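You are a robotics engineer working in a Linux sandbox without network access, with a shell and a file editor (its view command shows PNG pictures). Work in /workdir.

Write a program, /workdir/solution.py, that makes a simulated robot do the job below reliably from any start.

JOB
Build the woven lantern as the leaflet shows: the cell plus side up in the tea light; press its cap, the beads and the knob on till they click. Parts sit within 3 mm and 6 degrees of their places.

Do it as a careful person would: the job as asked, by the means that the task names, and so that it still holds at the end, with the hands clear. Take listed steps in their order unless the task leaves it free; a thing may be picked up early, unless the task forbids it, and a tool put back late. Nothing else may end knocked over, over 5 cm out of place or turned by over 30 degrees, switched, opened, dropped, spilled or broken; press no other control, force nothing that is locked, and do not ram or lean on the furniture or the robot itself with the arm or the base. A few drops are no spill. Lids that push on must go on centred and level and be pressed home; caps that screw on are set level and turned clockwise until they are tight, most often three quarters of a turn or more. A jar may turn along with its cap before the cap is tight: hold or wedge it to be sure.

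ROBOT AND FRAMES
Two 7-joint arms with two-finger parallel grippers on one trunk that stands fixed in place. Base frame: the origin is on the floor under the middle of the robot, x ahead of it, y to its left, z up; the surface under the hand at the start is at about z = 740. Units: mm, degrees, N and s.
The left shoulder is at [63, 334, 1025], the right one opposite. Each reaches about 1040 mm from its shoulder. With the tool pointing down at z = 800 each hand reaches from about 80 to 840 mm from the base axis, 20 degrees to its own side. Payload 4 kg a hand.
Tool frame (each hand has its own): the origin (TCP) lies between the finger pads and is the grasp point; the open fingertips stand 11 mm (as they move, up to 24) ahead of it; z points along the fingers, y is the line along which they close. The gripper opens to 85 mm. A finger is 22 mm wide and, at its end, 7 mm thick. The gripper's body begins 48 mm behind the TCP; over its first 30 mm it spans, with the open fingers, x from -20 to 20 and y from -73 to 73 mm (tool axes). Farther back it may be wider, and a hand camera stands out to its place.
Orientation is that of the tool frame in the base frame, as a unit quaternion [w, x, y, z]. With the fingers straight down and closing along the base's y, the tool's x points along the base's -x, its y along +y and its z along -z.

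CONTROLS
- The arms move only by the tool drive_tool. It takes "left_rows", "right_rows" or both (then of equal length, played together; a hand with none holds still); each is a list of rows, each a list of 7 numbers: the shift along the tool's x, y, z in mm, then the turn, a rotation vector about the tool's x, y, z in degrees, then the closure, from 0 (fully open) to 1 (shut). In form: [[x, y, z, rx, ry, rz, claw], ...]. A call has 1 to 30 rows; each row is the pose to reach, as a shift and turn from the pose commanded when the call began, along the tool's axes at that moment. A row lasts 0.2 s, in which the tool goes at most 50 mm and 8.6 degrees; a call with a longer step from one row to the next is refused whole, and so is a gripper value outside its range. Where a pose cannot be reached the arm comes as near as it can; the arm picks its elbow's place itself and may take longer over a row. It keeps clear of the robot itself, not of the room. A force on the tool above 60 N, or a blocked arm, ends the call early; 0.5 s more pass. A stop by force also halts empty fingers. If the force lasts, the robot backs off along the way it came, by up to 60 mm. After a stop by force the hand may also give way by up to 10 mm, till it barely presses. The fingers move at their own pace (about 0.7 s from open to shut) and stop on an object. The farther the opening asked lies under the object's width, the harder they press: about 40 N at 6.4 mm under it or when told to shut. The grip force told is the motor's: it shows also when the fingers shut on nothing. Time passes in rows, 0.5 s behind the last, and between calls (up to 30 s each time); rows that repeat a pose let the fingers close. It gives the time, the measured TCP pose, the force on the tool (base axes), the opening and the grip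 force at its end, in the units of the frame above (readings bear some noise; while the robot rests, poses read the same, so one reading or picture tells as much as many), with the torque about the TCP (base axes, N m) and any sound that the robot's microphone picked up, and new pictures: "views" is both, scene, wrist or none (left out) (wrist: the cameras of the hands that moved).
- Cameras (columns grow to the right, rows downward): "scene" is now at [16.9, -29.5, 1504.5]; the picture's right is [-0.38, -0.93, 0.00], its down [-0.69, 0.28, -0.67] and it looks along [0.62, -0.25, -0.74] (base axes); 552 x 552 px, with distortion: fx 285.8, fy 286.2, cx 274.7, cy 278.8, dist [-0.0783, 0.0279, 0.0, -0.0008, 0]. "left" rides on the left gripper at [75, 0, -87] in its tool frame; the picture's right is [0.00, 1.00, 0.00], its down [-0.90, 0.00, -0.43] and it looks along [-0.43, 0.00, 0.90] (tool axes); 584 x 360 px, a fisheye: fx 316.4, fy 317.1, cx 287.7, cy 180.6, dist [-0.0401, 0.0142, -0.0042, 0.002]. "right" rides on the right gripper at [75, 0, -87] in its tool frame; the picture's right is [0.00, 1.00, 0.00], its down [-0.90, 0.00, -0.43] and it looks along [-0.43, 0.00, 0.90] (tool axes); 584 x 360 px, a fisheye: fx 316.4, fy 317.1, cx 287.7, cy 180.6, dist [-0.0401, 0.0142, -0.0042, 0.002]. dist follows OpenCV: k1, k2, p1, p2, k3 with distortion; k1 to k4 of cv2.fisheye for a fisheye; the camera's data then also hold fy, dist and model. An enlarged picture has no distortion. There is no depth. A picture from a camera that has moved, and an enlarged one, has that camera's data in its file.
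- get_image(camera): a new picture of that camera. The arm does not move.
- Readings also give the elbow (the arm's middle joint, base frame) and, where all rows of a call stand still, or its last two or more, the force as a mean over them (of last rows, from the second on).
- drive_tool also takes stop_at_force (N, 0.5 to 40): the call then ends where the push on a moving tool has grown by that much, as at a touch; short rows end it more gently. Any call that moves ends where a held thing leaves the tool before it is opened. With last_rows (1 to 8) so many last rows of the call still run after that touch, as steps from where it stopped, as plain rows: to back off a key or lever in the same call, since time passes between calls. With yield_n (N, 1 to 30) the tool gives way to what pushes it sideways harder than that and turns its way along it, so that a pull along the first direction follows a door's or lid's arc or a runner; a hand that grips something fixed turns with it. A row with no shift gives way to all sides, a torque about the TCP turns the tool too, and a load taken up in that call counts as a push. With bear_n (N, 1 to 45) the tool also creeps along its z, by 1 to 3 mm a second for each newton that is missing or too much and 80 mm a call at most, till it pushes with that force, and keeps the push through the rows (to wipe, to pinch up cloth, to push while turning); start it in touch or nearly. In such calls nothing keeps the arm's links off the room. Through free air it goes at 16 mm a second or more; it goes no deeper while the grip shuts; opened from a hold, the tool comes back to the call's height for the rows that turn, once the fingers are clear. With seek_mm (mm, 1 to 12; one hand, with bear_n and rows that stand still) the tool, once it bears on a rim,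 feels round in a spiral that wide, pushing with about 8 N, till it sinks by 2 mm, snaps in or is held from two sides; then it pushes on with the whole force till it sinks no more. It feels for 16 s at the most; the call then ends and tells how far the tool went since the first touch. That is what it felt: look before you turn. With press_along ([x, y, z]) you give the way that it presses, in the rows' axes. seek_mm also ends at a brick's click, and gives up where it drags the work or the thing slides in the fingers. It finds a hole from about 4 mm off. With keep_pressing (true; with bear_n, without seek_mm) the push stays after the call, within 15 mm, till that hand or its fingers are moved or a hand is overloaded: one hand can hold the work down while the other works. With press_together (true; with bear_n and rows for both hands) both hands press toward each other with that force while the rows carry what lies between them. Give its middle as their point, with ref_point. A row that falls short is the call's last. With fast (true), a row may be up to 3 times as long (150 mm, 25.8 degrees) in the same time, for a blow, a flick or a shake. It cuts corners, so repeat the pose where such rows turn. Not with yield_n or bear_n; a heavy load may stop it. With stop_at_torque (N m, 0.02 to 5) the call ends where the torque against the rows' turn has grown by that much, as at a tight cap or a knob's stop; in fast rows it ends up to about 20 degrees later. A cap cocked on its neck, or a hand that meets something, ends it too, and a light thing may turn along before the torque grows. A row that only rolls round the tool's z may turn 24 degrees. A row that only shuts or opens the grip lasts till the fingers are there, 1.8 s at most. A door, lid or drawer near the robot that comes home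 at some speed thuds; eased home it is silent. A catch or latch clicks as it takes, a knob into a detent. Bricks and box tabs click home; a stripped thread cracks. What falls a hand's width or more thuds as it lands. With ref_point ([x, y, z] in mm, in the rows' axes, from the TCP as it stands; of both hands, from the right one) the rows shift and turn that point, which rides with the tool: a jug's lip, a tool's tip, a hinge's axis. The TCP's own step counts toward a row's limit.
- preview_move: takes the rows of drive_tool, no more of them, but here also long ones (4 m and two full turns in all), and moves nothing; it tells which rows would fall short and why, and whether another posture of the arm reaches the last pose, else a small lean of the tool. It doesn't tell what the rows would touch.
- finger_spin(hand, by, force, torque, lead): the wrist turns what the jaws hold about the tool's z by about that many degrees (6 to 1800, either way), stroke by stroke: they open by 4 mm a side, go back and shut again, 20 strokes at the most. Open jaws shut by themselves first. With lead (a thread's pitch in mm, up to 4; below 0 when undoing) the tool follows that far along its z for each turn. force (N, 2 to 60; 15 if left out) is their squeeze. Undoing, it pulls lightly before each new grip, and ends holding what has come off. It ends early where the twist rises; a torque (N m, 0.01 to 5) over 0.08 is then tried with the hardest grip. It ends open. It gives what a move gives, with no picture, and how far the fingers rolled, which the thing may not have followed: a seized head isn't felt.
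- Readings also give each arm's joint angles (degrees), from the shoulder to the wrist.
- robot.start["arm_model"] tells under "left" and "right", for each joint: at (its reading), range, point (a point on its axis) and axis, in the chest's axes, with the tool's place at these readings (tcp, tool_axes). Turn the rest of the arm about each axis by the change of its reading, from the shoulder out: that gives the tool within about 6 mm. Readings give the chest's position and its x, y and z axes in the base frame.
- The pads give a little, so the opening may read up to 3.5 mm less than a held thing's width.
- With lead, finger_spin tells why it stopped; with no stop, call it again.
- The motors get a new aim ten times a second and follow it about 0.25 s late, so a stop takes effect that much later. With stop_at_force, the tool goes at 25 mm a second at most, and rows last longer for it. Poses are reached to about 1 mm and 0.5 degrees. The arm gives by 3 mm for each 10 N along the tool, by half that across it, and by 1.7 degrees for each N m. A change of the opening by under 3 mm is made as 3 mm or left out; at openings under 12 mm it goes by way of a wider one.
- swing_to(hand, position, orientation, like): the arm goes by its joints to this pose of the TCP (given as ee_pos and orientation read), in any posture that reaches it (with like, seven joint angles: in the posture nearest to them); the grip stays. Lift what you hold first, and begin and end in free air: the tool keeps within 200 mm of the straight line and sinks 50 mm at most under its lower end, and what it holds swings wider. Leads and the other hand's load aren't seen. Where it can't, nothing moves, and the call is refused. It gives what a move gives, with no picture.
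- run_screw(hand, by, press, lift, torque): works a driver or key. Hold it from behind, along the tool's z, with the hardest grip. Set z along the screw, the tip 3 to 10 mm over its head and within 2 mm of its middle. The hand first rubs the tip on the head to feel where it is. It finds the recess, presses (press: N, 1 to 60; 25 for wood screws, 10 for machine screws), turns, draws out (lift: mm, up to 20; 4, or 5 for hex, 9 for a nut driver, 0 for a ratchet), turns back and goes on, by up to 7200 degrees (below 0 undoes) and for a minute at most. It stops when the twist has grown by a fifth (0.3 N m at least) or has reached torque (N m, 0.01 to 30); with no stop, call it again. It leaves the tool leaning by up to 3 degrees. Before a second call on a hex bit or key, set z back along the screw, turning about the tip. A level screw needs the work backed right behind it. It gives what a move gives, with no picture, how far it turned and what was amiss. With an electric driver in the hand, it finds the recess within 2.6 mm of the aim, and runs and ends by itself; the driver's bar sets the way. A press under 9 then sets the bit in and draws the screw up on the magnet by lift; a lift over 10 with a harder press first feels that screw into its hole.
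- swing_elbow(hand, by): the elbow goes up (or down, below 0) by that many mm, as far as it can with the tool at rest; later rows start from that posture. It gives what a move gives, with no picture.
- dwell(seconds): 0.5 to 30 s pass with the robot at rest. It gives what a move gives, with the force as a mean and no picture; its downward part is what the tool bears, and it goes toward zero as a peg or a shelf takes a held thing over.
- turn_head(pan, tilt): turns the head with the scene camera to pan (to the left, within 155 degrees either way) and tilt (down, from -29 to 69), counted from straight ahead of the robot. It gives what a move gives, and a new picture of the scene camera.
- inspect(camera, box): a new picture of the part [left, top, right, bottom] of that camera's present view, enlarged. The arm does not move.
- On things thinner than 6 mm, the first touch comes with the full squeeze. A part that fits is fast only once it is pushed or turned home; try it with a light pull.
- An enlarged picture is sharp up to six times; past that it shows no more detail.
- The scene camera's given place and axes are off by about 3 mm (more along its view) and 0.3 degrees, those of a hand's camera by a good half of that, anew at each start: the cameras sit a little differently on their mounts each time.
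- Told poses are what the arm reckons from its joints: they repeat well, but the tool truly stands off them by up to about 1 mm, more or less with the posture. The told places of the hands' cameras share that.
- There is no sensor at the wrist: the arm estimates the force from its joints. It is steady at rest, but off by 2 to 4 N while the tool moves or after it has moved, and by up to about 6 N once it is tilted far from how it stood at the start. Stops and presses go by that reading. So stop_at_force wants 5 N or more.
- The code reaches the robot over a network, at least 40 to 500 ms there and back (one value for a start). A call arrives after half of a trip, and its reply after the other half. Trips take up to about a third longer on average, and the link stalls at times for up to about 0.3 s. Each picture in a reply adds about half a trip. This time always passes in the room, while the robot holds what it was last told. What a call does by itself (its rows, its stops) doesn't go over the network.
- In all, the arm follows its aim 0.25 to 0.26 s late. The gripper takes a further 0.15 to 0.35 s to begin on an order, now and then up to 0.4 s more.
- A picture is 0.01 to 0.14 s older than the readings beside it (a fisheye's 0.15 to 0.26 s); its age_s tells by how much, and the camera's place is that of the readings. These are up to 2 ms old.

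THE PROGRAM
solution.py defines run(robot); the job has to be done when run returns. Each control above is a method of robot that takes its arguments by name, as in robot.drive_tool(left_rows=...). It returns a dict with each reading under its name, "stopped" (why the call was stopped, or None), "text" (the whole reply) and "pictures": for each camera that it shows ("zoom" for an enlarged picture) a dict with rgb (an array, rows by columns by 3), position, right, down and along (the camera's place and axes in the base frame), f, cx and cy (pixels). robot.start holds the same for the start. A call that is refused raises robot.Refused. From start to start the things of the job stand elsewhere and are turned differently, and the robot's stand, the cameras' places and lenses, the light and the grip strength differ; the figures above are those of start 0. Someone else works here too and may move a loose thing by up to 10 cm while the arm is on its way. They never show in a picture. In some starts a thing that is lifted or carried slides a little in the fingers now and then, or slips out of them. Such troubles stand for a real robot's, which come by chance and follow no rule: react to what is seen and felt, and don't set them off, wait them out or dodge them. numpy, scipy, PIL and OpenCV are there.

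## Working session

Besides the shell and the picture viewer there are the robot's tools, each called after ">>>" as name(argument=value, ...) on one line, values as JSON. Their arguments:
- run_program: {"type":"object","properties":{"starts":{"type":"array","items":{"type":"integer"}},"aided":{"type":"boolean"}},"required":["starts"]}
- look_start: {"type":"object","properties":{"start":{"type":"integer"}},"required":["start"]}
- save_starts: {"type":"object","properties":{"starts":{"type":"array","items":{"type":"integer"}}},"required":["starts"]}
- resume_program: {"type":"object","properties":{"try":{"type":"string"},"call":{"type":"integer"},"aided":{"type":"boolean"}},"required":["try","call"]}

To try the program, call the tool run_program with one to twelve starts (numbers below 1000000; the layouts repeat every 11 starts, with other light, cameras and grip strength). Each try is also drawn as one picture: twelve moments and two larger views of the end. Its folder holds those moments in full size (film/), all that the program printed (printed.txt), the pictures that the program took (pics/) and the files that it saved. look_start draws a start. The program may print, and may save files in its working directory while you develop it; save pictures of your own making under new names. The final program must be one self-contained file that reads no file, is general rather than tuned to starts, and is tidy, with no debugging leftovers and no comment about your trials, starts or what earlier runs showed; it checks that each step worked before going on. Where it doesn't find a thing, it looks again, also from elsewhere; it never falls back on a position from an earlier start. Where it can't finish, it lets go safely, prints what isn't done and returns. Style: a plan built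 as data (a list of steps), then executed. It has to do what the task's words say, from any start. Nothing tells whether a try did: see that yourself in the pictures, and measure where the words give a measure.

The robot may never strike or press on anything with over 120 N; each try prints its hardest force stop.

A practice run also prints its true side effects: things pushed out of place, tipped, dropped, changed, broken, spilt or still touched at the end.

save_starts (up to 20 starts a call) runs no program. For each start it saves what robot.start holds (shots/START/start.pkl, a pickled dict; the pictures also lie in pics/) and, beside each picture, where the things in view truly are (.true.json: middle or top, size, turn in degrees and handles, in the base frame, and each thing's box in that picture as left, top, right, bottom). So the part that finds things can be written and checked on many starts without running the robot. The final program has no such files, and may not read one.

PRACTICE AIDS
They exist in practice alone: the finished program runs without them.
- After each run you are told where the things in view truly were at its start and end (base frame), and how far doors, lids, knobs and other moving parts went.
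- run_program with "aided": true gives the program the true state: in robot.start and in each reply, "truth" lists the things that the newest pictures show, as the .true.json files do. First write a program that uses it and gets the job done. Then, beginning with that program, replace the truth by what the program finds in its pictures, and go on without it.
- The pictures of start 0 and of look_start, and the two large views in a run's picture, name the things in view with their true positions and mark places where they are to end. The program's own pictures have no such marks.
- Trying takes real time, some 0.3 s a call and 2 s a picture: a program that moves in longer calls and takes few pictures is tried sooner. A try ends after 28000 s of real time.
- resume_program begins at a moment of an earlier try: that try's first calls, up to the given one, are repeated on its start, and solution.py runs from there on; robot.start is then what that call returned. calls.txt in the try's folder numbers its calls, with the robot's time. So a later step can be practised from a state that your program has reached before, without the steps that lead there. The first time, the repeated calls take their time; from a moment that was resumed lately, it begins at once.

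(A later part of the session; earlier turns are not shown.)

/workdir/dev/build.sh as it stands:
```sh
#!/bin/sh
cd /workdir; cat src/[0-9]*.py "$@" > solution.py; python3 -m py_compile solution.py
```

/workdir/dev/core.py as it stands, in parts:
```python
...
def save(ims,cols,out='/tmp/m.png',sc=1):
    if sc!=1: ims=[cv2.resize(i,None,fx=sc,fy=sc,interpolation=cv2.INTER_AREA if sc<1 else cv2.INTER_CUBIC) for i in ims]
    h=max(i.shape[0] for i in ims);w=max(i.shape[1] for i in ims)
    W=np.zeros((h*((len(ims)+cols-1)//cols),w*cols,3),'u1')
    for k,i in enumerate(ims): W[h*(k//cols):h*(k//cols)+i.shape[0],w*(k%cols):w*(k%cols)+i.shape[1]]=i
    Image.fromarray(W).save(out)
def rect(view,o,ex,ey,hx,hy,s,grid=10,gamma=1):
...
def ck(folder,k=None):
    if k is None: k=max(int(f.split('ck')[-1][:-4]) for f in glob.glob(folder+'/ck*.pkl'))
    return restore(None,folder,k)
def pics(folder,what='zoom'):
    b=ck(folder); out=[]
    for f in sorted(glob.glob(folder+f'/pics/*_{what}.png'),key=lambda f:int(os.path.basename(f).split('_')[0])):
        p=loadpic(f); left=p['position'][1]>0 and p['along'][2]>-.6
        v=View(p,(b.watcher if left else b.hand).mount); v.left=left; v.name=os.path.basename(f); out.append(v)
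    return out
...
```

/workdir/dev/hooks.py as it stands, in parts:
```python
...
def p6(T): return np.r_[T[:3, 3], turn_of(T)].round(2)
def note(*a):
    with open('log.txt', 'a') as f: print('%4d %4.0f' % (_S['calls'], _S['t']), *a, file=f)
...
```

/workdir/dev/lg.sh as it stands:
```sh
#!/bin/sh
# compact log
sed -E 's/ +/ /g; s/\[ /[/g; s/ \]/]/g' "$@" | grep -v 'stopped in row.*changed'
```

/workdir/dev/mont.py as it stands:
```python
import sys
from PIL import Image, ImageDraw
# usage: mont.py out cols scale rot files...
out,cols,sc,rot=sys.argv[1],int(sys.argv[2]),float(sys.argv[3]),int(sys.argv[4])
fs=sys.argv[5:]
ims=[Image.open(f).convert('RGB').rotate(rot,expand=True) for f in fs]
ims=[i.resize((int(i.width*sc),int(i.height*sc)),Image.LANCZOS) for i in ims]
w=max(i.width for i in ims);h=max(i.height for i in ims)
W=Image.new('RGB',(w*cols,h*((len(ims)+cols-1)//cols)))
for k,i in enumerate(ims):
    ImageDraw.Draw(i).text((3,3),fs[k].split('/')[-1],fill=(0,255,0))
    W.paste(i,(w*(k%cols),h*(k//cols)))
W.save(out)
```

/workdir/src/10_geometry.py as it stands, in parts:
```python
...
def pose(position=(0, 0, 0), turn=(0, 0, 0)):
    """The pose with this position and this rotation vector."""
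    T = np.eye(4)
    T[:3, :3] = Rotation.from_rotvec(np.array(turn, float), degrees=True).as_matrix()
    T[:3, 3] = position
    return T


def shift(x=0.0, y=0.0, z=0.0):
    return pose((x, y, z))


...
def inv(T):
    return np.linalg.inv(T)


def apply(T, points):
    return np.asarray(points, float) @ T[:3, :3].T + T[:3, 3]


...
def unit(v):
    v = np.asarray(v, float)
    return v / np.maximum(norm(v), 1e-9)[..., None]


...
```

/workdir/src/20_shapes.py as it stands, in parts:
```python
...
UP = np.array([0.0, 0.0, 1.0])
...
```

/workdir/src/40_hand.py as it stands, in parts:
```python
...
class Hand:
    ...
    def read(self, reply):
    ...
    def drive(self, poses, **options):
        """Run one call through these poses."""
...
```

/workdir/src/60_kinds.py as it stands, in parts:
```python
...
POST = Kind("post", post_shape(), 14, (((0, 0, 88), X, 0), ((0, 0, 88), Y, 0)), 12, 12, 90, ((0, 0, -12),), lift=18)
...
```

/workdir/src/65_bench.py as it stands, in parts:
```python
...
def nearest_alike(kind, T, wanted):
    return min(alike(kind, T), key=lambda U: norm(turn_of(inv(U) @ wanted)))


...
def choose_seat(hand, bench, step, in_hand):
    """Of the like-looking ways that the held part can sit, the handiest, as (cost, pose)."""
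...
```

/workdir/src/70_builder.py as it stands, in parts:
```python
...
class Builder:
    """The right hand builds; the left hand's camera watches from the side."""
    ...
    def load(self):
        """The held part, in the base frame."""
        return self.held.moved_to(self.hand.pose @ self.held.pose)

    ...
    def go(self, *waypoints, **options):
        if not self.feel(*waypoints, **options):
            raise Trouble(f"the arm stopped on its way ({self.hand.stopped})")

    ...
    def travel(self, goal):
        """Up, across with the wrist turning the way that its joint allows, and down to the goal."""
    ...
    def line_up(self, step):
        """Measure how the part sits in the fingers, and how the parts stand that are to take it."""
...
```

```bash
cd /workdir && echo S1; dev/lg.sh runs/018_start1/log.txt | grep -v "slot\|lantern\|calib" | sed -n '/STEP shade/,/STEP far right/p;/STEP far panel/,$p'; tail -7 runs/018_start1/moves.txt; echo S6; dev/lg.sh runs/018_start6/log.txt | grep -v "slot\|calib" | sed -n '/STEP near panel/,$p' | cut -c1-110
```

```text
S1
 103 172 STEP shade
 103 172 hold [639.1 -215.4 739.65 0. 0. 0.] yaw 210 tilt 0 cost 3.8 [0. 0. 49.]
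 106 178 look [637.4 -216.06 739.9 0. 0. 0.] 0.95
 109 185 gripped 55.3 [0.2 1.2 2.2]
 110 185 > stopped in row 2 (right hand): the held thing left the tool; the commanded pose is now the measured one
 110 185 TROUBLE the arm stopped on its way (stopped in row 2 (right hand): the held thing left the tool; the commanded pose is now the measured one)
 114 191 held change [-0.4 -0.81 1.24 0.19 0.18 -0.] 0.85 w 56.0
 121 203 down [0.87 0.71 -1.3 0.28 -0.17 -0.01] [-0.6 -0.3 5.1]
 126 208 seated [0.71 -0.08 -0.12 0.04 0.14 0.] 0.79
 126 208 STEP far right post
 220 348 STEP far panel
 220 348 hold [618.1 -677.4 744.65 0. 0. 90.] yaw 90 tilt 0 cost 2.8 [0. 0. 91.]
 225 355 look [617.43 -676.41 744.47 -0.74 -0.58 90.34] 0.78
 228 361 gripped 2.5 [-0.3 1.1 2.]
 229 362 > stopped in row 4 (right hand): the held thing left the tool; the commanded pose is now the measured one
 229 362 TROUBLE the panel has slipped out of the fingers
 250 391 hold [617.43 -676.41 744.47 -0.74 -0.58 90.34] yaw 90 tilt -0 cost 2.8 [-0. 0. 91.]
 255 401 look [617.21 -675.76 744.43 -1.36 -1.09 90.32] 0.86
 258 407 gripped 2.5 [-0.3 1.7 0.9]
 260 410 > stops so far: 1
 260 410 > stopped in row 5 (right hand): the arm was blocked; the commanded pose is now the measured one
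 260 410 TROUBLE the arm stopped on its way (stopped in row 5 (right hand): the arm was blocked; the commanded pose is now the measured one)
 261 411 > stops so far: 2
 261 411 > stopped in row 5 (right hand): the arm was blocked; the commanded pose is now the measured one
 261 411 TROUBLE the arm stopped on its way (stopped in row 5 (right hand): the arm was blocked; the commanded pose is now the measured one)
254 r 4 [23.98, -37.69, 30.54, -0.02, 0.03, 0.02, 0.82] {} [615.7, -676.3, 886.9] [0.0, 0.6, 1.5] 15.6 [-23.9, 55.8, 23.6, 48.4, -20.5, 78.3, -47.8]
256 r 3 [-0.78, 1.68, 12.91, 0.7, 0.17, 0.01, 0.82] {} [614.6, -675.3, 873.1] [-0.6, 1.1, 2.0] 15.6 [-23.5, 55.7, 23.5, 51.4, -20.6, 75.1, -47.2]
257 r 7 [0.03, 0.7, 23.0, 0.11, -0.04, 0.03, 0.82] {'stop_at_force': 8} [614.2, -675.6, 851.0] [-0.3, 1.8, 0.8] 15.6 [-23.7, 56.4, 22.9, 54.1, -21.3, 71.3, -46.3]
258 r 3 [-0.0, -0.0, 0.0, 0.0, -0.0, -0.0, 1.0] {} [614.1, -675.7, 850.7] [-0.3, 1.7, 0.9] 2.5 [-23.7, 56.5, 22.9, 54.0, -21.3, 71.4, -46.4]
259 r 4 [-0.0, -0.65, -20.99, -0.0, 0.0, 0.0, 1.0] {} [614.1, -675.4, 851.0] [9.6, -4.0, -17.5] 2.5 [-23.5, 56.8, 23.1, 53.0, -20.9, 72.6, -47.0]
260 r 11 [-209.92, -60.8, -140.61, -1.47, -0.24, 0.64, 1.0] {} [617.8, -673.9, 864.7] [2.2, 1.3, 4.4] 2.9 [-24.7, 61.0, 22.8, 40.9, -19.3, 84.2, -50.1]
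261 r 11 [-212.1, -44.76, -146.67, 3.64, 1.28, 0.77, 1.0] {} [617.2, -663.0, 871.8] [1.1, 0.8, 5.4] 3.6 [-26.4, 66.5, 21.7, 27.2, -18.6, 97.2, -53.3]
S6
 335 500 STEP near panel
 335 500 hold [755.8 -629.1 744.65 0. 0. 90.] yaw 90 tilt 30 cost 13.7 [0. 0. 91.]
 337 506 > right hand out of reach, approached as far as the arm can: row 1
 337 506 elbow [-7.6 57.3 9.7 41.7 21.5 75.6 -81.8]
 341 508 look [754.11 -628.02 744.43 -0.64 -0.63 89.85] 0.92
 345 515 gripped 2.4 [1.1 -0.6 1.4]
 350 521 lantern [0.02 0.04 -0.02] 0.58 [0.02 0.08 -0.02] 0.93
 350 521 held change [2.04 -1. 2.01 0.33 0.2 0.08] 0.74 w 2.4
 354 528 down [-0.03 0.7 101. 0.12 -0.12 0.28] [2.1 0.6 2.5]
 357 530 lantern [-0.01 -0. -0.01] 0.64 [0.13 0.19 0.09] 0.93
 357 530 held change [0.03 0.09 -0.04 -0.17 -0.11 0.02] 0.75 w 2.4
 362 542 > stopped in row 25 (right hand): the force on the tool change
 363 544 down [-0.54 -0.62 6.32 0.17 0.18 0.06] [1.7 -0.7 1.]
 366 549 held change [0.33 -0.25 1.37 0.1 1.36 0.02] 0.57 w 2.4
 369 554 > heard: thud
 373 564 > stopped in row 24 (right hand): the force on the tool change
 374 566 down [0.43 0.42 8.94 0.01 0.19 -0.13] [-0.7 -0.5 0.6]
 377 570 held change [-0.18 0.04 -1.17 -0.04 -1.11 0.04] 0.76 w 2.4
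 385 587 > stopped in row 24 (right hand): the force on the tool change
 386 588 down [0.67 -0.65 9.25 0.05 -0. 0.22] [1.3 1.1 1.]
 389 593 held change [-0.1 0.24 -0.13 -0.06 -0.18 -0.09] 0.76 w 2.4
 396 603 unsettled [[0.74, -0.07, 0.31], [0.61, -0.07, 0.2]]
 398 611 > stopped in row 25 (right hand): the force on the tool change
 399 612 down [-0.47 0.22 9.15 0.01 0.07 0.05] [-0.2 -1.3 2.9]
 402 617 held change [0.19 0.03 0.08 0.06 -0.05 0.11] 0.73 w 2.4
 406 628 > stopped in row 25 (right hand): the force on the tool change
 407 630 down [0.49 -0.61 9.1 -0.02 0.1 -0.07] [0. 2. 2.4]
 410 634 held change [-0.05 -0.18 -0.24 0.03 -0.02 -0.02] 0.74 w 2.4
 417 645 unsettled [[0.09, -0.58, 0.29], [0.3, -0.58, -0.08]]
 419 652 > stopped in row 25 (right hand): the force on the tool change
 420 654 down [0.15 0.13 8.87 -0.13 0.08 -0.06] [1.2 -1.8 1.2]
 423 658 held change [-0.18 0.15 0.31 -0.07 -0.22 -0.05] 0.76 w 2.4
 430 669 unsettled [[-0.64, 0.65, 0.31], [-0.19, 0.65, 0.52]]
 432 677 > stopped in row 24 (right hand): the force on the tool change
 433 678 down [-0.46 -1.75 8.68 -0.29 0.19 0.21] [0.6 -0.3 1.9]
 436 683 held change [0.14 -0.19 -0.45 0.06 -0.14 0.06] 0.73 w 2.4
 444 699 > stopped in row 22 (right hand): the force on the tool change
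 445 701 down [-2.64 -0.3 10.73 0.1 0.05 0.05] [0. -0.5 3.1]
 448 705 held change [1.64 -0.24 2.11 0.12 1.32 -0.27] 0.61 w 2.4
 449 708 > heard: thud
 455 716 unsettled [[1.65, 0.67, 5.76], [1.62, 0.67, 6.08]]
 456 718 down [1.23 -1.81 109.96 -0.66 0.04 -0.12] [0. 1.7 0.4]
 457 719 TROUBLE the panel doesn't go into its seat
 459 727 > right hand out of reach, approached as far as the arm can: row 1
 459 727 elbow [-28.3 40. -5.2 61.6 -22.9 90.9 115.6]
 462 728 held change [-1.2 -0.34 -6.89 0.3 -5.1 -0.14] 0.73 w 2.4
 469 739 unsettled [[0.41, 0.45, 0.21], [0.17, 0.45, 0.12]]
 470 741 down [-0.51 0.49 103.95 0.08 -0.01 -0.03] [-0.3 1.5 0.]
 473 742 held change [-0.82 -0.74 0.52 -0.05 -1.49 0.67] 0.46 w 2.4
 479 752 down [0.38 0.71 103.22 -0.02 -0.32 0.16] [1.2 1.2 1.6]
 482 753 held change [1.79 0.14 -0.33 -0.05 -15.53 -0.11] 0.61 w 2.4
 489 764 unsettled [[1.14, 1.43, 5.74], [1.04, 1.43, 5.57]]
 490 765 down [-0.92 1.48 109.45 0.31 0.12 0.08] [2. 2. 1.4]
 493 766 held change [2.65 0.15 -0.42 0.14 -2.87 -0.31] 0.74 w 2.4
 500 777 unsettled [[1.19, -0.06, 8.31], [1.02, -0.06, 8.21]]
 501 778 down [0.54 -0.37 111.58 0.09 0.15 -0.01] [1.1 0.7 2.]
 504 779 held change [0.03 0.16 -0.59 0.14 -3.52 -0.12] 0.75 w 2.4
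 511 790 unsettled [[1.32, 0.22, 7.98], [1.03, 0.23, 8.52]]
 514 796 down [0.49 0.74 79.11 0.22 -0.55 -0.11] [1. 1.8 2.1]
 517 798 held change [-9.65 -0.21 -2.29 -0.22 -7.65 0.32] 0.44 w 2.4
 524 808 unsettled [[-0.39, 0.2, -0.26], [-0.56, 0.2, -0.46]]
 527 814 down [1.39 -0.07 74.3 0.02 -0.13 -0.14] [0.5 3. -0.7]
 530 816 held change [-0.66 -0. -1.31 -0.18 -1.28 0.17] 0.39 w 2.4
 530 816 TROUBLE the panel is not seen in the fingers
 530 816 TROUBLE the panel can't be fitted as it is held
```

```bash
cd /workdir && grep -E "^(22[5-9]|23[0-1]) " runs/018_start1/moves.txt; ls runs/018_start1/film | tail -4; ls runs/018_start1/o0* | tail -3; python3 dev/mont.py /tmp/m.png 2 0.55 0 $(ls runs/018_start1/o0* | tail -2) $(ls runs/018_start1/film/* | tail -2)
```

```text
226 r 3 [-1.22, 2.16, 12.94, 0.81, 0.07, -0.41, 0.82] {} [615.8, -675.5, 874.3] [0.9, 0.6, 2.2] 15.2 [-23.2, 56.3, 24.6, 50.0, -21.4, 76.5, -47.1]
227 r 7 [0.26, 0.34, 23.27, -0.05, 0.04, 0.02, 0.82] {'stop_at_force': 8} [615.8, -675.7, 850.4] [-0.5, 1.1, 1.7] 15.2 [-23.1, 57.6, 24.3, 51.8, -21.8, 73.5, -46.7]
228 r 3 [0.0, -0.0, 0.0, 0.0, -0.0, 0.0, 1.0] {} [615.8, -675.8, 850.7] [-0.3, 1.1, 2.0] 2.5 [-23.1, 57.6, 24.3, 51.8, -21.8, 73.5, -46.8]
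229 r 4 [0.01, -0.3, -21.0, 0.0, 0.0, -0.0, 1.0] {} [615.9, -677.1, 871.3] [-1.2, 1.0, 1.5] 0.0 [-23.4, 56.6, 24.5, 50.0, -21.4, 76.2, -47.1]
230 l 11 [191.34, 140.0, -168.44, -21.08, 38.36, -55.24, 0.0] {} [363.6, 212.9, 1084.9] [-0.9, 1.2, 0.1] 85.1 [120.5, -13.8, 85.4, 99.0, 14.1, 82.1, 142.8]
231 r 3 [0.0, -1.03, -60.95, -0.0, -0.0, -0.0, 1.0] {} [615.5, -677.5, 932.8] [0.7, 1.3, 0.5] 0.0 [-24.3, 54.2, 24.8, 43.1, -20.5, 84.9, -48.6]
08_226s.png
09_284s.png
10_333s.png
11_412s.png
runs/018_start1/o024_seated_near_left_post.jpg
runs/018_start1/o025_look_panel.jpg
runs/018_start1/o026_look_panel.jpg
```

View /tmp/m.png

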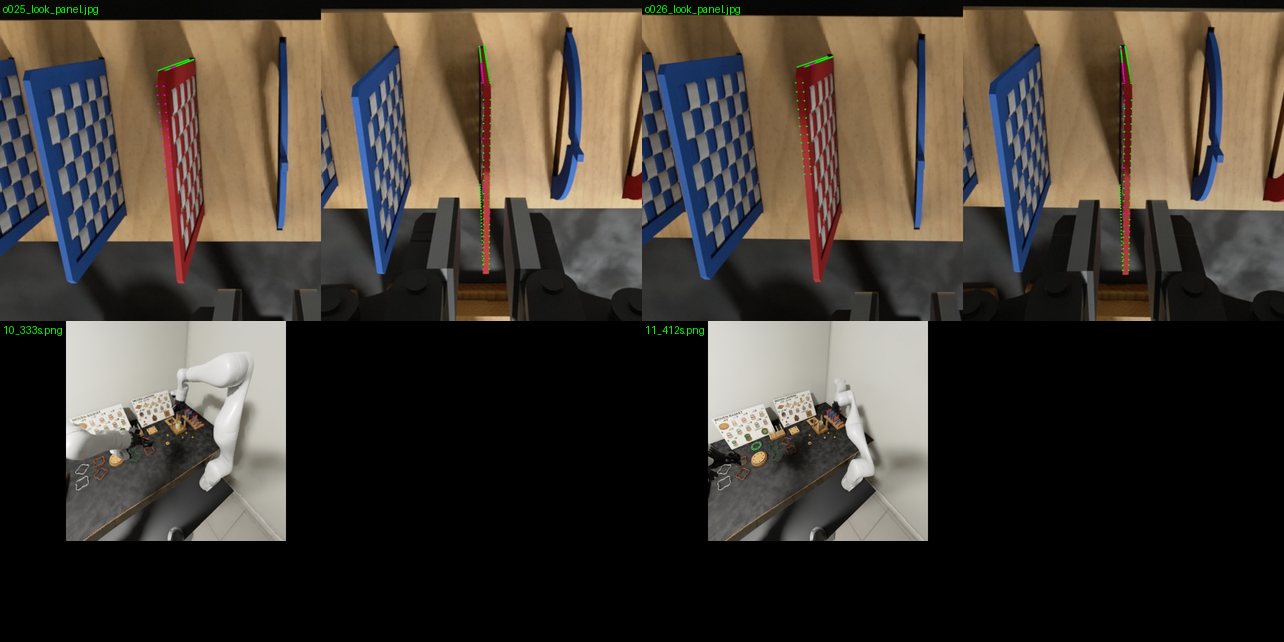

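```bash
cd /workdir && grep -E "^(35[89]|36[0-9]|37[0-5]) " runs/018_start6/moves.txt | cut -c1-150; F=$(ls runs/018_start6/o0*held_near_panel* | head -4); python3 dev/mont.py /tmp/m.png 2 0.6 0 $F
```

```text
358 r 4 [-5.67, -0.2, 9.43, 0.12, 0.16, 0.04, 1.0] {} [578.4, -408.5, 974.1] [1.1, 0.7, 2.7] 2.4 [13.8, 34.5, 9.5, 80.0, 26.0, 71.3, -106.1]
359 r 4 [0.06, 0.13, -0.11, 0.0, -0.04, -0.16, 1.0] {} [578.2, -408.6, 974.3] [0.9, -0.6, 1.6] 2.4 [13.9, 34.3, 9.4, 80.3, 26.2, 71.0, -105.8]
360 r 4 [-0.02, 0.05, -0.06, -0.11, -0.04, 0.01, 1.0] {} [578.5, -408.8, 974.9] [2.2, 0.7, 1.5] 2.4 [13.6, 34.5, 9.3, 79.8, 25.8, 71.5, -105.2]
361 r 7 [-4.0, -0.03, 6.93, -0.0, -0.0, -0.0, 1.0] {'stop_at_force': 6} [578.3, -409.0, 966.2] [0.9, -0.2, 0.4] 2.4 [13.7, 35.0, 9.4, 80.6, 25.9, 70.3
362 r 26 [-49.74, -0.48, 86.47, -0.0, -0.0, -0.0, 1.0] {'stop_at_force': 7} [578.5, -408.7, 877.3] [3.2, -0.4, 0.0] 2.4 [14.8, 41.6, 11.0, 87.2, 26.8,
363 r 7 [-5.46, -0.04, 9.44, 0.0, 0.0, -0.0, 1.0] {'stop_at_force': 10} [579.0, -408.7, 876.7] [1.7, -0.7, 1.0] 2.4 [14.9, 41.8, 11.1, 87.0, 26.7, 58.
364 r 20 [54.46, 1.47, -94.08, 0.11, -0.18, 0.14, 1.0] {} [577.1, -409.2, 985.1] [0.6, 0.6, -2.1] 2.4 [14.7, 33.6, 11.2, 79.5, 24.7, 71.9, -104.0]
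367 r 4 [-5.56, 0.32, 7.87, -0.24, -1.23, -0.01, 1.0] {} [576.9, -407.7, 975.4] [0.4, -1.3, -1.2] 2.4 [14.1, 34.1, 11.0, 79.8, 23.6, 71.1, -104.0]
368 r 4 [0.11, -0.19, -0.07, 0.03, 0.02, -0.18, 1.0] {} [577.2, -407.9, 975.6] [1.2, 0.5, -2.0] 2.4 [14.0, 34.1, 10.9, 79.8, 23.7, 71.1, -103.5]
369 r 4 [0.01, -0.07, -0.04, -0.0, 0.05, 0.08, 1.0] {} [577.9, -407.8, 975.9] [0.5, 0.1, 1.2] 2.4 [14.1, 34.0, 11.0, 79.9, 23.7, 70.9, -103.6]
370 r 4 [-0.01, 0.21, 0.09, -0.02, 0.02, 0.01, 1.0] {} [577.2, -408.3, 976.5] [0.6, 2.1, 0.0] 2.4 [14.0, 33.9, 11.0, 79.9, 23.7, 70.9, -103.5]
371 r 4 [-0.31, -0.07, 0.2, -0.02, 0.02, 0.01, 1.0] {} [577.1, -408.1, 975.7] [0.0, -0.6, 0.8] 2.4 [14.1, 33.9, 11.1, 80.0, 23.7, 70.8, -103.6]
372 r 7 [-3.83, -0.02, 7.02, -0.0, 0.0, -0.0, 1.0] {'stop_at_force': 6} [577.6, -407.6, 967.1] [0.9, 0.3, 1.9] 2.4 [14.2, 34.5, 11.2, 80.8, 23.7, 69.6
373 r 26 [-47.58, -0.21, 87.27, 0.0, 0.0, -0.0, 1.0] {'stop_at_force': 7} [576.5, -407.3, 880.8] [0.1, 0.3, 0.7] 2.4 [14.1, 40.6, 10.9, 87.3, 25.1, 58
374 r 8 [-6.24, -0.06, 11.49, -0.0, -0.0, -0.0, 1.0] {'stop_at_force': 10} [577.5, -407.1, 880.6] [-0.7, -0.5, 0.6] 2.4 [14.4, 41.0, 11.2, 86.9, 25.2,
375 r 19 [51.82, 0.05, -92.58, 0.07, -0.18, -0.11, 1.0] {} [577.0, -409.4, 986.5] [-1.1, -1.1, 1.0] 2.4 [14.0, 33.4, 11.3, 79.0, 23.4, 72.3, -102.7]
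```

View /tmp/m.png

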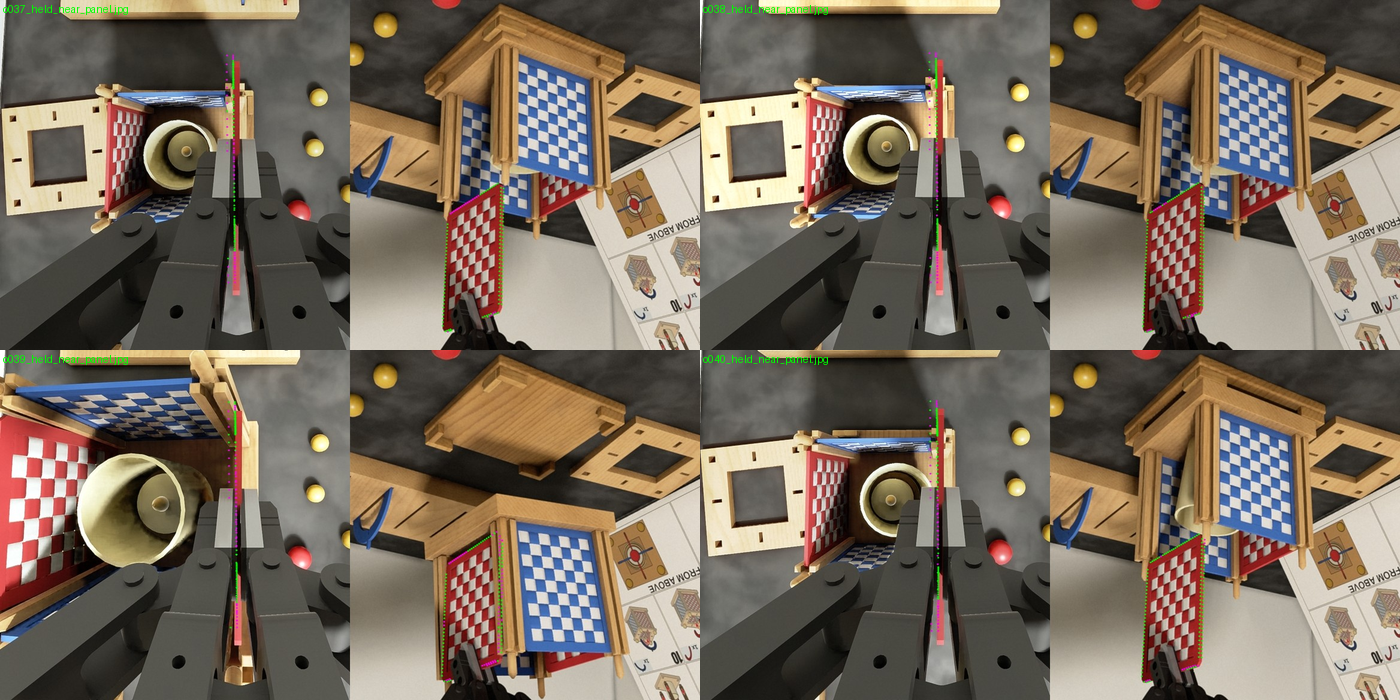

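```bash
cd /workdir && echo S7; dev/lg.sh runs/018_start7/log.txt | grep -v "slot\|calib view" | sed -n '/calibrated/p;/STEP red arch/,/STEP knob/p' | grep -v lantern | cut -c1-90; echo S8;  dev/lg.sh runs/018_start8/log.txt | sed -n '/calibrated/p;/STEP far right post/,/STEP near right/p' | grep -v "lantern" | cut -c1-90; echo S4; dev/lg.sh runs/018_start4/log.txt | sed -n '/STEP frame/,/STEP bead/p' | cut -c1-120
```

```text
S7
 37 62 calibrated [-1.09 -0.1 0.47 0.04 0.18 -0.03 -0.21 -0.19 0.03 0.26]
 456 753 STEP red arch
 456 753 hold [527.8 -629.3 751.59 0. 0. 90.] yaw 90 tilt 0 cost 1.5 [0. 0. 44.]
 461 761 look [524.91 -627.3 751.55 -0.05 -0.05 90.33] 0.76
 464 767 gripped 2.8 [0.4 0.5 0.4]
 469 774 held change [-0.06 0.15 -0.35 -0.15 -0.1 0.15] 0.87 w 2.8
 474 783 down [-0.19 -0.21 -0.09 -0.11 -0.06 0.03] [-0.6 0.4 4.6]
 478 787 seated [-0.09 0.12 -0.26 -0.15 -0. 0.19] 0.81
 478 787 STEP blue arch
 478 787 hold [573.8 -629.3 751.59 0. 0. 90.] yaw 90 tilt 0 cost 4.2 [-19. 0. 41.]
 483 795 look [571.1 -627.3 751.55 -0.11 -0.11 90.28] 0.81
 486 801 gripped 2.8 [0.5 0.8 -0.3]
 491 807 held change [0.4 0.01 0.18 0.19 2.73 -0.11] 0.92 w 2.8
 500 823 down [-0.09 -1.03 3.82 -0.5 -0.67 0.22] [0.5 -0.4 -1.1]
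 503 825 held change [0.2 0.33 0.31 -0.12 -2.58 -0.11] 0.86 w 2.8
 510 836 unsettled [[0.7, 0.25, 0.13], [0.6, 0.25, 0.28]]
 513 842 down [-0.43 -0.42 7.35 -0.29 0.07 0.22] [-0.2 -0.2 -0.3]
 516 844 held change [-0.37 -0.43 -0.33 0.31 -0.17 -0.01] 0.91 w 2.8
 523 856 unsettled [[-0.63, 0.64, 0.46], [-0.39, 0.64, 0.25]]
 526 861 down [-0.14 0.83 7.89 0.05 -0.27 0.25] [2.1 0.7 0.3]
 529 863 held change [0.23 0.09 0.24 0.01 0.06 0.08] 0.95 w 2.8
 536 875 unsettled [[0.33, 0.19, -0.16], [0.15, 0.19, -0.09]]
 539 880 down [-0.04 -0.38 7.2 -0.2 -0.12 0.12] [1.4 0.3 -1.5]
 542 882 held change [0.04 0.28 -0.15 -0.01 -0.02 -0.01] 0.91 w 2.8
 549 895 down [-0.06 -0.64 4.48 -0.28 -0.23 0.03] [1.8 0. -0.9]
 552 897 held change [-0.56 -0.19 -0.36 0.03 0.08 -0.] 0.9 w 2.8
 558 908 down [0.61 -0.67 5.22 -0.14 -0.14 0.1] [1.5 -0.8 -1.2]
 561 910 held change [0.28 0.17 0.2 -0.12 -0.62 0.01] 0.91 w 2.8
 568 922 unsettled [[0.48, -0.01, 0.19], [0.39, -0.01, 0.12]]
 571 928 down [0.12 0.43 7.13 -0.26 0.13 0.06] [1.2 0. 1.]
 574 929 held change [-0.13 -0.21 -0.15 0.06 -0.01 0.07] 0.93 w 2.8
 582 944 down [-0.18 -1.87 6.99 -0.48 0.12 0.] [0.7 1. -0.3]
 585 945 held change [0.3 -0.09 0.14 0.14 0.01 -0.06] 0.94 w 2.8
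 593 960 down [-0.25 -0.46 4.47 -0.38 -0.28 0.06] [0.6 0.1 0.5]
 596 962 held change [-0.29 0.17 0.21 -0.16 -0.18 0.07] 0.92 w 2.8
 602 973 down [1.33 -1.61 7.01 -0.23 -0.13 0.03] [1.4 0.6 -0.4]
 603 974 TROUBLE the arch doesn't go into its seat
 607 978 held change [0.92 -0.24 -0.33 0.07 0.16 -0.03] 0.91 w 2.8
 612 988 down [0.07 -0.99 7.04 -0.14 0.19 -0.01] [0.8 0.7 -0.1]
 615 989 held change [-0.53 0.38 0.59 -0.06 -0.07 -0.] 0.89 w 2.8
 620 999 down [0.27 0.22 -0.31 -0.16 0.03 0.04] [1.1 0.8 4.6]
 624 1003 seated [0.3 0.11 0.25 -0.08 0. -0.04] 0.92
 624 1003 STEP knob
S8
 37 75 calibrated [0.48 2.18 3.22 0.07 -0.15 -0.01 -3.63 0.46 -0.01 0.22]
 117 239 STEP far right post
 117 239 hold [720.6 -244.4 757.86 0. 0. 0.] yaw 180 tilt 20 cost 8.2 [1. 0. 86.]
 122 248 look [718.36 -243.65 758.03 -0.13 -0.04 -0.03] 0.77
 125 256 gripped 13.9 [1.1 1.1 1.7]
 130 264 held change [-0.07 0.75 1.44 0.14 -1.3 0.07] 0.66 w 13.9
 132 270 down [0.16 -0.1 12.28 0.18 0.1 0.04] [1.2 0.5 0.4]
 135 272 held change [-0.12 0.02 -0.37 -0.06 -0.04 -0.04] 0.61 w 13.9
 142 286 unsettled [[-0.3, 0.12, 0.19]]
 143 288 down [-0.17 0.09 12.48 0.12 0.25 0.05] [0.1 0.5 0.3]
 146 290 held change [-0.18 -0.05 0.27 -0.04 -0.16 -0.04] 0.68 w 13.9
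 153 305 unsettled [[0.27, -0.53, -0.19]]
 154 307 down [-0.47 -0.48 12.27 0.01 0.31 -0.3] [0.2 0.6 0.2]
 157 309 held change [-0. -0.3 -0.04 -0.11 0.11 -0.05] 0.65 w 13.9
 160 316 down [-0.29 0.33 12.41 -0.1 0.19 -0.28] [1.8 0.6 0.4]
 163 318 held change [0.17 -0.11 0.22 0.03 -0.05 -0.] 0.65 w 13.9
 167 328 down [0.48 -0.16 12.06 -0.08 0.25 -0.29] [0.2 -0.2 1.5]
 170 330 held change [-0.44 0.22 -0.24 0.13 -0.08 0.05] 0.68 w 13.9
 173 338 down [-0.71 -0.21 12.35 -0. -0.01 0.06] [1. 0.1 0.8]
 176 340 held change [0.41 -0.06 0.02 -0.07 0.09 -0.01] 0.66 w 13.9
 183 354 unsettled [[-1.3, 0.17, -0.26]]
 184 356 down [-0.96 -0.65 10.73 0.13 0.48 -0.39] [0.6 0.4 1.7]
 187 358 held change [-0.06 0.12 0.08 0.11 -0.37 0.03] 0.65 w 13.9
 192 370 down [0.25 0.95 12.21 -0.32 -0.09 0.1] [1.3 0.6 1.4]
 195 371 held change [0.01 -0.15 -0.23 -0.09 -0. -0.03] 0.69 w 13.9
 197 377 down [1.1 -0.64 12.51 0.17 0.02 0.08] [0.4 0.2 0.8]
 200 379 held change [0.25 0.07 0.14 0.08 -0.09 0.02] 0.67 w 13.9
 206 392 down [-1.11 0.43 12.18 -0.31 0.11 -0.05] [1.1 0. 1.3]
 207 394 TROUBLE the post doesn't go into its seat
 211 399 held change [0.08 -0.07 -0.33 -0.1 0.04 -0.04] 0.67 w 13.9
 213 404 down [0.16 -0.23 12.83 0.04 -0.16 0.06] [0.1 0. 1.5]
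 216 406 held change [-0.1 0.33 0.58 0.04 -0.06 0.04] 0.66 w 13.9
 218 412 down [-0.39 0.03 12.24 0.08 0.01 0.06] [2.2 -0.2 2.2]
 221 414 held change [0.01 -0.33 -0.2 -0.11 0.16 -0.06] 0.68 w 13.9
 224 422 down [0.31 -0.18 12.51 -0.2 0.08 -0.32] [1.6 0.1 1.8]
 227 423 held change [-0.14 -0.06 -0.06 0.06 -0.12 0.01] 0.66 w 13.9
 229 429 down [-0.26 0.5 12.32 0.31 -0.03 0.34] [0.6 -0.4 1.3]
 232 431 held change [-0.14 0.15 0.19 0.06 -0.19 0.03] 0.66 w 13.9
 239 446 down [1. -0.12 12.11 0.02 -0.07 -0.21] [0.9 0.2 1.]
 242 448 held change [0.14 0.25 -0.04 -0.03 0.06 0.] 0.67 w 13.9
 249 462 unsettled [[0.53, 0.18, 0.3]]
 251 467 down [-1.21 0.06 0.29 0.08 0.1 -0.05] [-1. 0.6 7.]
 256 473 seated [-0.12 0.2 0.24 0.15 -0.13 0.11] 0.78
 256 473 STEP near right post
S4
 329 528 STEP frame
 329 528 hold [771.7 -367.5 739.68 0. 0. 3.] yaw 183 tilt 0 cost 0.2 [0. -44. 10.]
 332 536 look [771.07 -366.86 739.02 0. 0. 3.56] 0.97
 335 541 gripped 26.9 [0.1 -0.5 0.6]
 337 543 > stopped in row 4 (right hand): the held thing left the tool; the commanded pose is now the measured one
 337 543 TROUBLE the frame has slipped out of the fingers
 358 572 hold [771.07 -366.86 739.02 0. 0. 3.56] yaw 184 tilt 0 cost 3.1 [-0. -44. 10.]
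 361 581 look [767.84 -369.11 739.13 0. 0. 3.46] 0.98
 364 586 gripped 26.9 [-0.7 -0.6 3.4]
 370 594 lantern [0.79 0.09 0.01] 0.85 [-0.42 -0.09 -0.07] 0.95
 370 594 held change [0.53 0.62 -1.14 -0.39 0.34 -0.11] 0.91 w 26.9
 378 609 down [0.8 -0.4 0.28 -0.27 -0.33 -0.06] [-0.3 1.5 2.3]
 382 612 seated [-0.07 -0.01 0.05 -0.08 0.04 0.07] 0.87
 382 612 STEP bead on the far right post
```

```bash
cd /workdir && F=$(ls runs/018_start8/o0*held_far_right_post* | head -2 | tail -1); python3 dev/mont.py /tmp/m.png 1 1.3 0 $F
```

```text
(no output)
```

View /tmp/m.png

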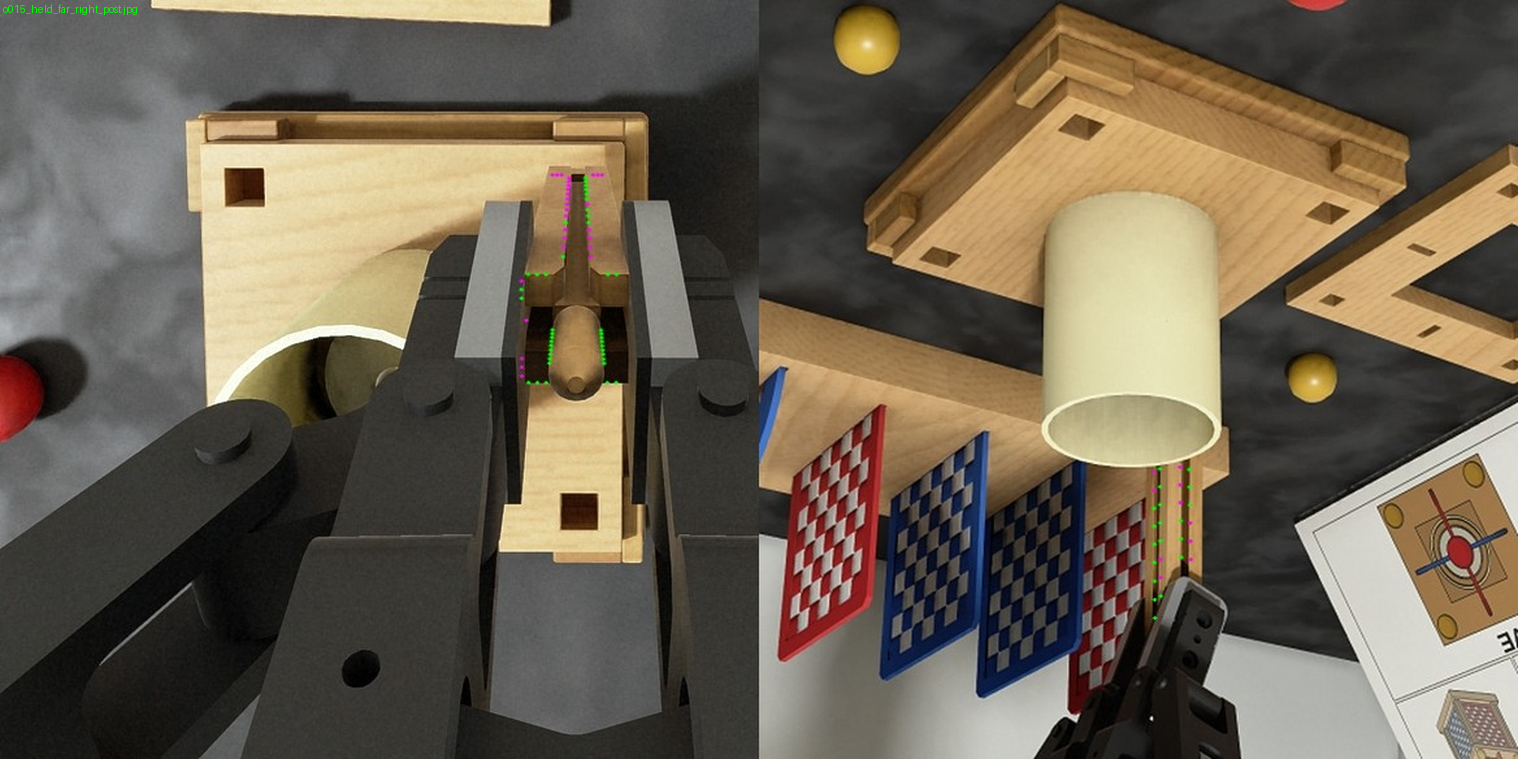

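```bash
cd /workdir && cat > dev/x_seek.py <<'E'
RESUME = ('/workdir/runs/018_start8', 4)
ONLY = [4]
OFFS = [(1.2,0),(0,1.2),(-1.2,0),(0,-1.2),(1,1),(-1,-1)]
def _put(self, step):
    hand, kind = self.hand, step.kind
    entry = 2 * kind.entry if step.name == "blue arch" else kind.entry
    hover = entry + 13
    seat = choose_seat(hand, self.bench, step, self.held.pose)[1]
    over = lambda h: shift(z=h) @ seat @ inv(self.held.pose)
    self.travel(over(hover + 45*(kind is POST)))
    for off in OFFS:
        self.line_up(step)
        seat = nearest_alike(kind, self.bench.seat(step), seat)
        start = shift(*off) @ over(entry + 2)
        self.go(over(hover), start, step=6)
        note('OFF', off)
        hand.drive([hand.aim] * 3, bear_n=9, seek_mm=2.5, press_along=[float(v) for v in -hand.aim[2, :3]])
        note('  down', p6(inv(seat) @ self.load.pose), hand.force)
        self.go(shift(z=hover + 45*(kind is POST) - (self.load.pose[2,3]-seat[2,3])) @ hand.pose, step=4)
    self.line_up(step)
    raise SystemExit
Builder.put = _put
E
dev/build.sh dev/hooks.py dev/x_seek.py
```

```text
(no output)
```

>>> resume_program(try="018_start8", call=117)

```text
start 8: the program ran to its end; ended at 414 s after 43 calls; force stops 0; side effects: ln post2 is still touched; picture: runs/019_start8/film.png
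truly, at the start (base frame, mm): tea light body middle [722.0, -306.0, 747.0], turned -11.0 degrees; coin cell middle [520.0, -277.0, 756.0], turned -90.0 degrees; paper shade middle [604.0, -234.0, 775.0], turned -80.0 degrees; grooved post middle [718.0, -190.0, 812.0], turned -90.0 degrees; grooved post middle [772.0, -190.0, 812.0], turned -90.0 degrees; grooved post middle [718.0, -244.0, 812.0], turned -90.0 degrees; grooved post middle [772.0, -244.0, 812.0], turned -90.0 degrees; red woven panel middle [617.0, -677.0, 795.0], turned -90.0 degrees; blue woven panel middle [663.0, -677.0, 795.0], turned -90.0 degrees; red woven panel middle [755.0, -677.0, 795.0], turned -90.0 degrees; blue woven panel middle [709.0, -677.0, 795.0], turned -90.0 degrees; top frame middle [777.0, -449.0, 744.0], turned -92.0 degrees; red card arch middle [525.0, -677.0, 774.0], turned -90.0 degrees; blue card arch middle [571.0, -677.0, 778.0], turned -90.0 degrees; flame cap middle [513.0, -361.0, 755.0], turned -149.0 degrees; gold bead middle [408.0, -323.0, 749.0], turned -42.0 degrees
truly, at the end (base frame, mm): coin cell middle [625.0, -469.0, 779.0], turned -90.0 degrees; paper shade middle [624.0, -468.0, 801.0], turned -81.0 degrees; grooved post middle [718.0, -190.0, 812.0], turned -90.0 degrees; grooved post middle [772.0, -190.0, 812.0], turned -90.0 degrees; grooved post middle [672.0, -514.0, 885.0], turned -90.0 degrees; grooved post middle [772.0, -244.0, 812.0], turned -90.0 degrees; red woven panel middle [617.0, -677.0, 795.0], turned -90.0 degrees; blue woven panel middle [663.0, -677.0, 795.0], turned -90.0 degrees; red woven panel middle [755.0, -677.0, 795.0], turned -90.0 degrees; blue woven panel middle [709.0, -677.0, 795.0], turned -90.0 degrees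; top frame middle [777.0, -449.0, 744.0], turned -92.0 degrees; red card arch middle [525.0, -677.0, 774.0], turned -90.0 degrees; blue card arch middle [571.0, -677.0, 778.0], turned -90.0 degrees; flame cap middle [624.0, -468.0, 791.0], turned -148.0 degrees; gold bead middle [408.0, -323.0, 749.0], turned -42.0 degrees; gold bead middle [517.0, -439.0, 749.0], turned -8.0 degrees
```

```bash
cd /workdir && dev/lg.sh $(ls -d runs/* | tail -1)/log.txt | cut -c1-330
```

```text
 117 0 STEP far right post
 117 0 hold [720.6 -244.4 757.86 0. 0. 0.] yaw 180 tilt 20 cost 8.2 [1. 0. 86.]
 122 249 look [718.47 -243.67 758.03 -0.12 -0.03 -0.01] 0.75
 125 257 gripped 13.9 [0.6 0.8 1.7]
 130 265 lantern [-0.52 0.32 0.01] 0.92 [0.15 -0.05 0.1] 1.0
 130 265 held change [-0.35 0.51 0.75 0.08 -0.94 0.05] 0.7 w 13.9
 131 270 OFF (1.2, 0)
 132 288 > the right tool went since the first touch: [1.6, 0.3, -0.4]
 132 288 down [3.88 -0.04 12.24 0.21 -0.37 -0.95] [-1.9 2. 7.9]
 135 292 lantern [0.01 -0.21 -0.09] 0.99 [-0.07 -0.11 0.02] 0.99
 135 292 held change [0.25 0.17 0.26 -0.02 -1.27 -0.01] 0.68 w 13.9
 136 297 OFF (0, 1.2)
 137 305 > the right tool went since the first touch: [-0.9, -3.0, -12.1]
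 137 305 > stopped in row 3 (right hand): it sank and bears again, or is held from two sides; the commanded pose is now the measured one
 137 305 down [-0.25 -0.39 0.14 0.75 0.2 -0.17] [1. 0.6 0.6]
 140 310 lantern [-0.31 -0.23 0.01] 0.99 [0.11 0.19 -0.03] 1.0
 140 310 held change [-0.05 0.15 -0.1 0.08 -0.99 0.02] 0.71 w 13.9
 141 315 OFF (-1.2, 0)
 142 333 > the right tool went since the first touch: [-0.5, -0.5, -0.4]
 142 333 down [1.05 -0.65 -0.25 0.05 -1.15 -0.91] [4. 1.6 6.7]
 145 338 lantern [-0.25 0.17 0.08] 0.85 [-0.29 -0.25 0.05] 1.0
 145 338 held change [0.11 -0.35 -0.06 0.01 1.1 -0.02] 0.73 w 13.9
 146 343 OFF (0, -1.2)
 147 362 > the right tool went since the first touch: [1.2, 0.4, -0.5]
 147 362 down [1.75 0.82 -0.33 0.43 -0.5 -1.12] [0.8 0.6 8.6]
 150 366 lantern [0.08 0.15 -0.14] 0.97 [0.11 0.06 -0.09] 0.99
 150 366 held change [0.28 0.23 -0.82 -0.08 -1.04 -0.04] 0.7 w 13.9
 151 372 OFF (1, 1)
 152 379 > the right tool went since the first touch: [-4.3, -3.8, -12.0]
 152 379 > stopped in row 3 (right hand): it sank and bears again, or is held from two sides; the commanded pose is now the measured one
 152 379 down [-1.76 -0.67 0.38 1.33 -0.85 -0.06] [1.5 0. 1.2]
 155 384 lantern [0.45 0.09 0.26] 0.87 [0.05 -0.06 0.13] 0.99
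 155 384 held change [0.17 -0.08 -0.11 0.07 -0.04 -0.02] 0.68 w 13.9
 156 389 OFF (-1, -1)
 157 407 > the right tool went since the first touch: [1.4, 0.3, -0.3]
 157 407 down [1.81 -0.34 -0.13 0.15 -0.23 -1.12] [-0.9 3.3 9.1]
 160 412 lantern [-0.57 -0.18 -0.12] 0.84 [-0.07 0.02 -0.] 0.99
 160 412 held change [0.1 0.02 -0.17 -0.02 -0.9 -0.11] 0.75 w 13.9
```

```bash
cd /workdir && cat > /tmp/a.py <<'E'
exec(open('dev/core.py').read())
f='runs/019_start8'
P=pics(f); b=ck(f)
print([(v.name,v.left) for v in P][:6])
L=[v for v in P if v.left]
ims=[]
o=apply(b.bench.base,(46,-46,70))
for v in L[:2]:
    ex=unit(np.cross(o-v.eye,UP))
    ims.append(rect(v,o+(0,0,10),ex,UP,20,35,9,grid=0))
f='runs/017_start5'; P=pics(f); b=ck(f); L=[v for v in P if v.left]
for k,(i,j) in ((10,(-1,-1)),(14,(-1,1))):
    v=L[k]; o=apply(b.bench.base,(46*i,46*j,25)); ex=unit(np.cross(o-v.eye,UP))
    ims.append(rect(v,o+(0,0,-5),ex,UP,12,21,15,grid=0))
save(ims,4)
E
python3 /tmp/a.py
```

```text
[('145_zoom.png', True), ('149_zoom.png', False), ('151_zoom.png', False), ('159_zoom.png', False), ('160_zoom.png', True), ('165_zoom.png', False)]
```

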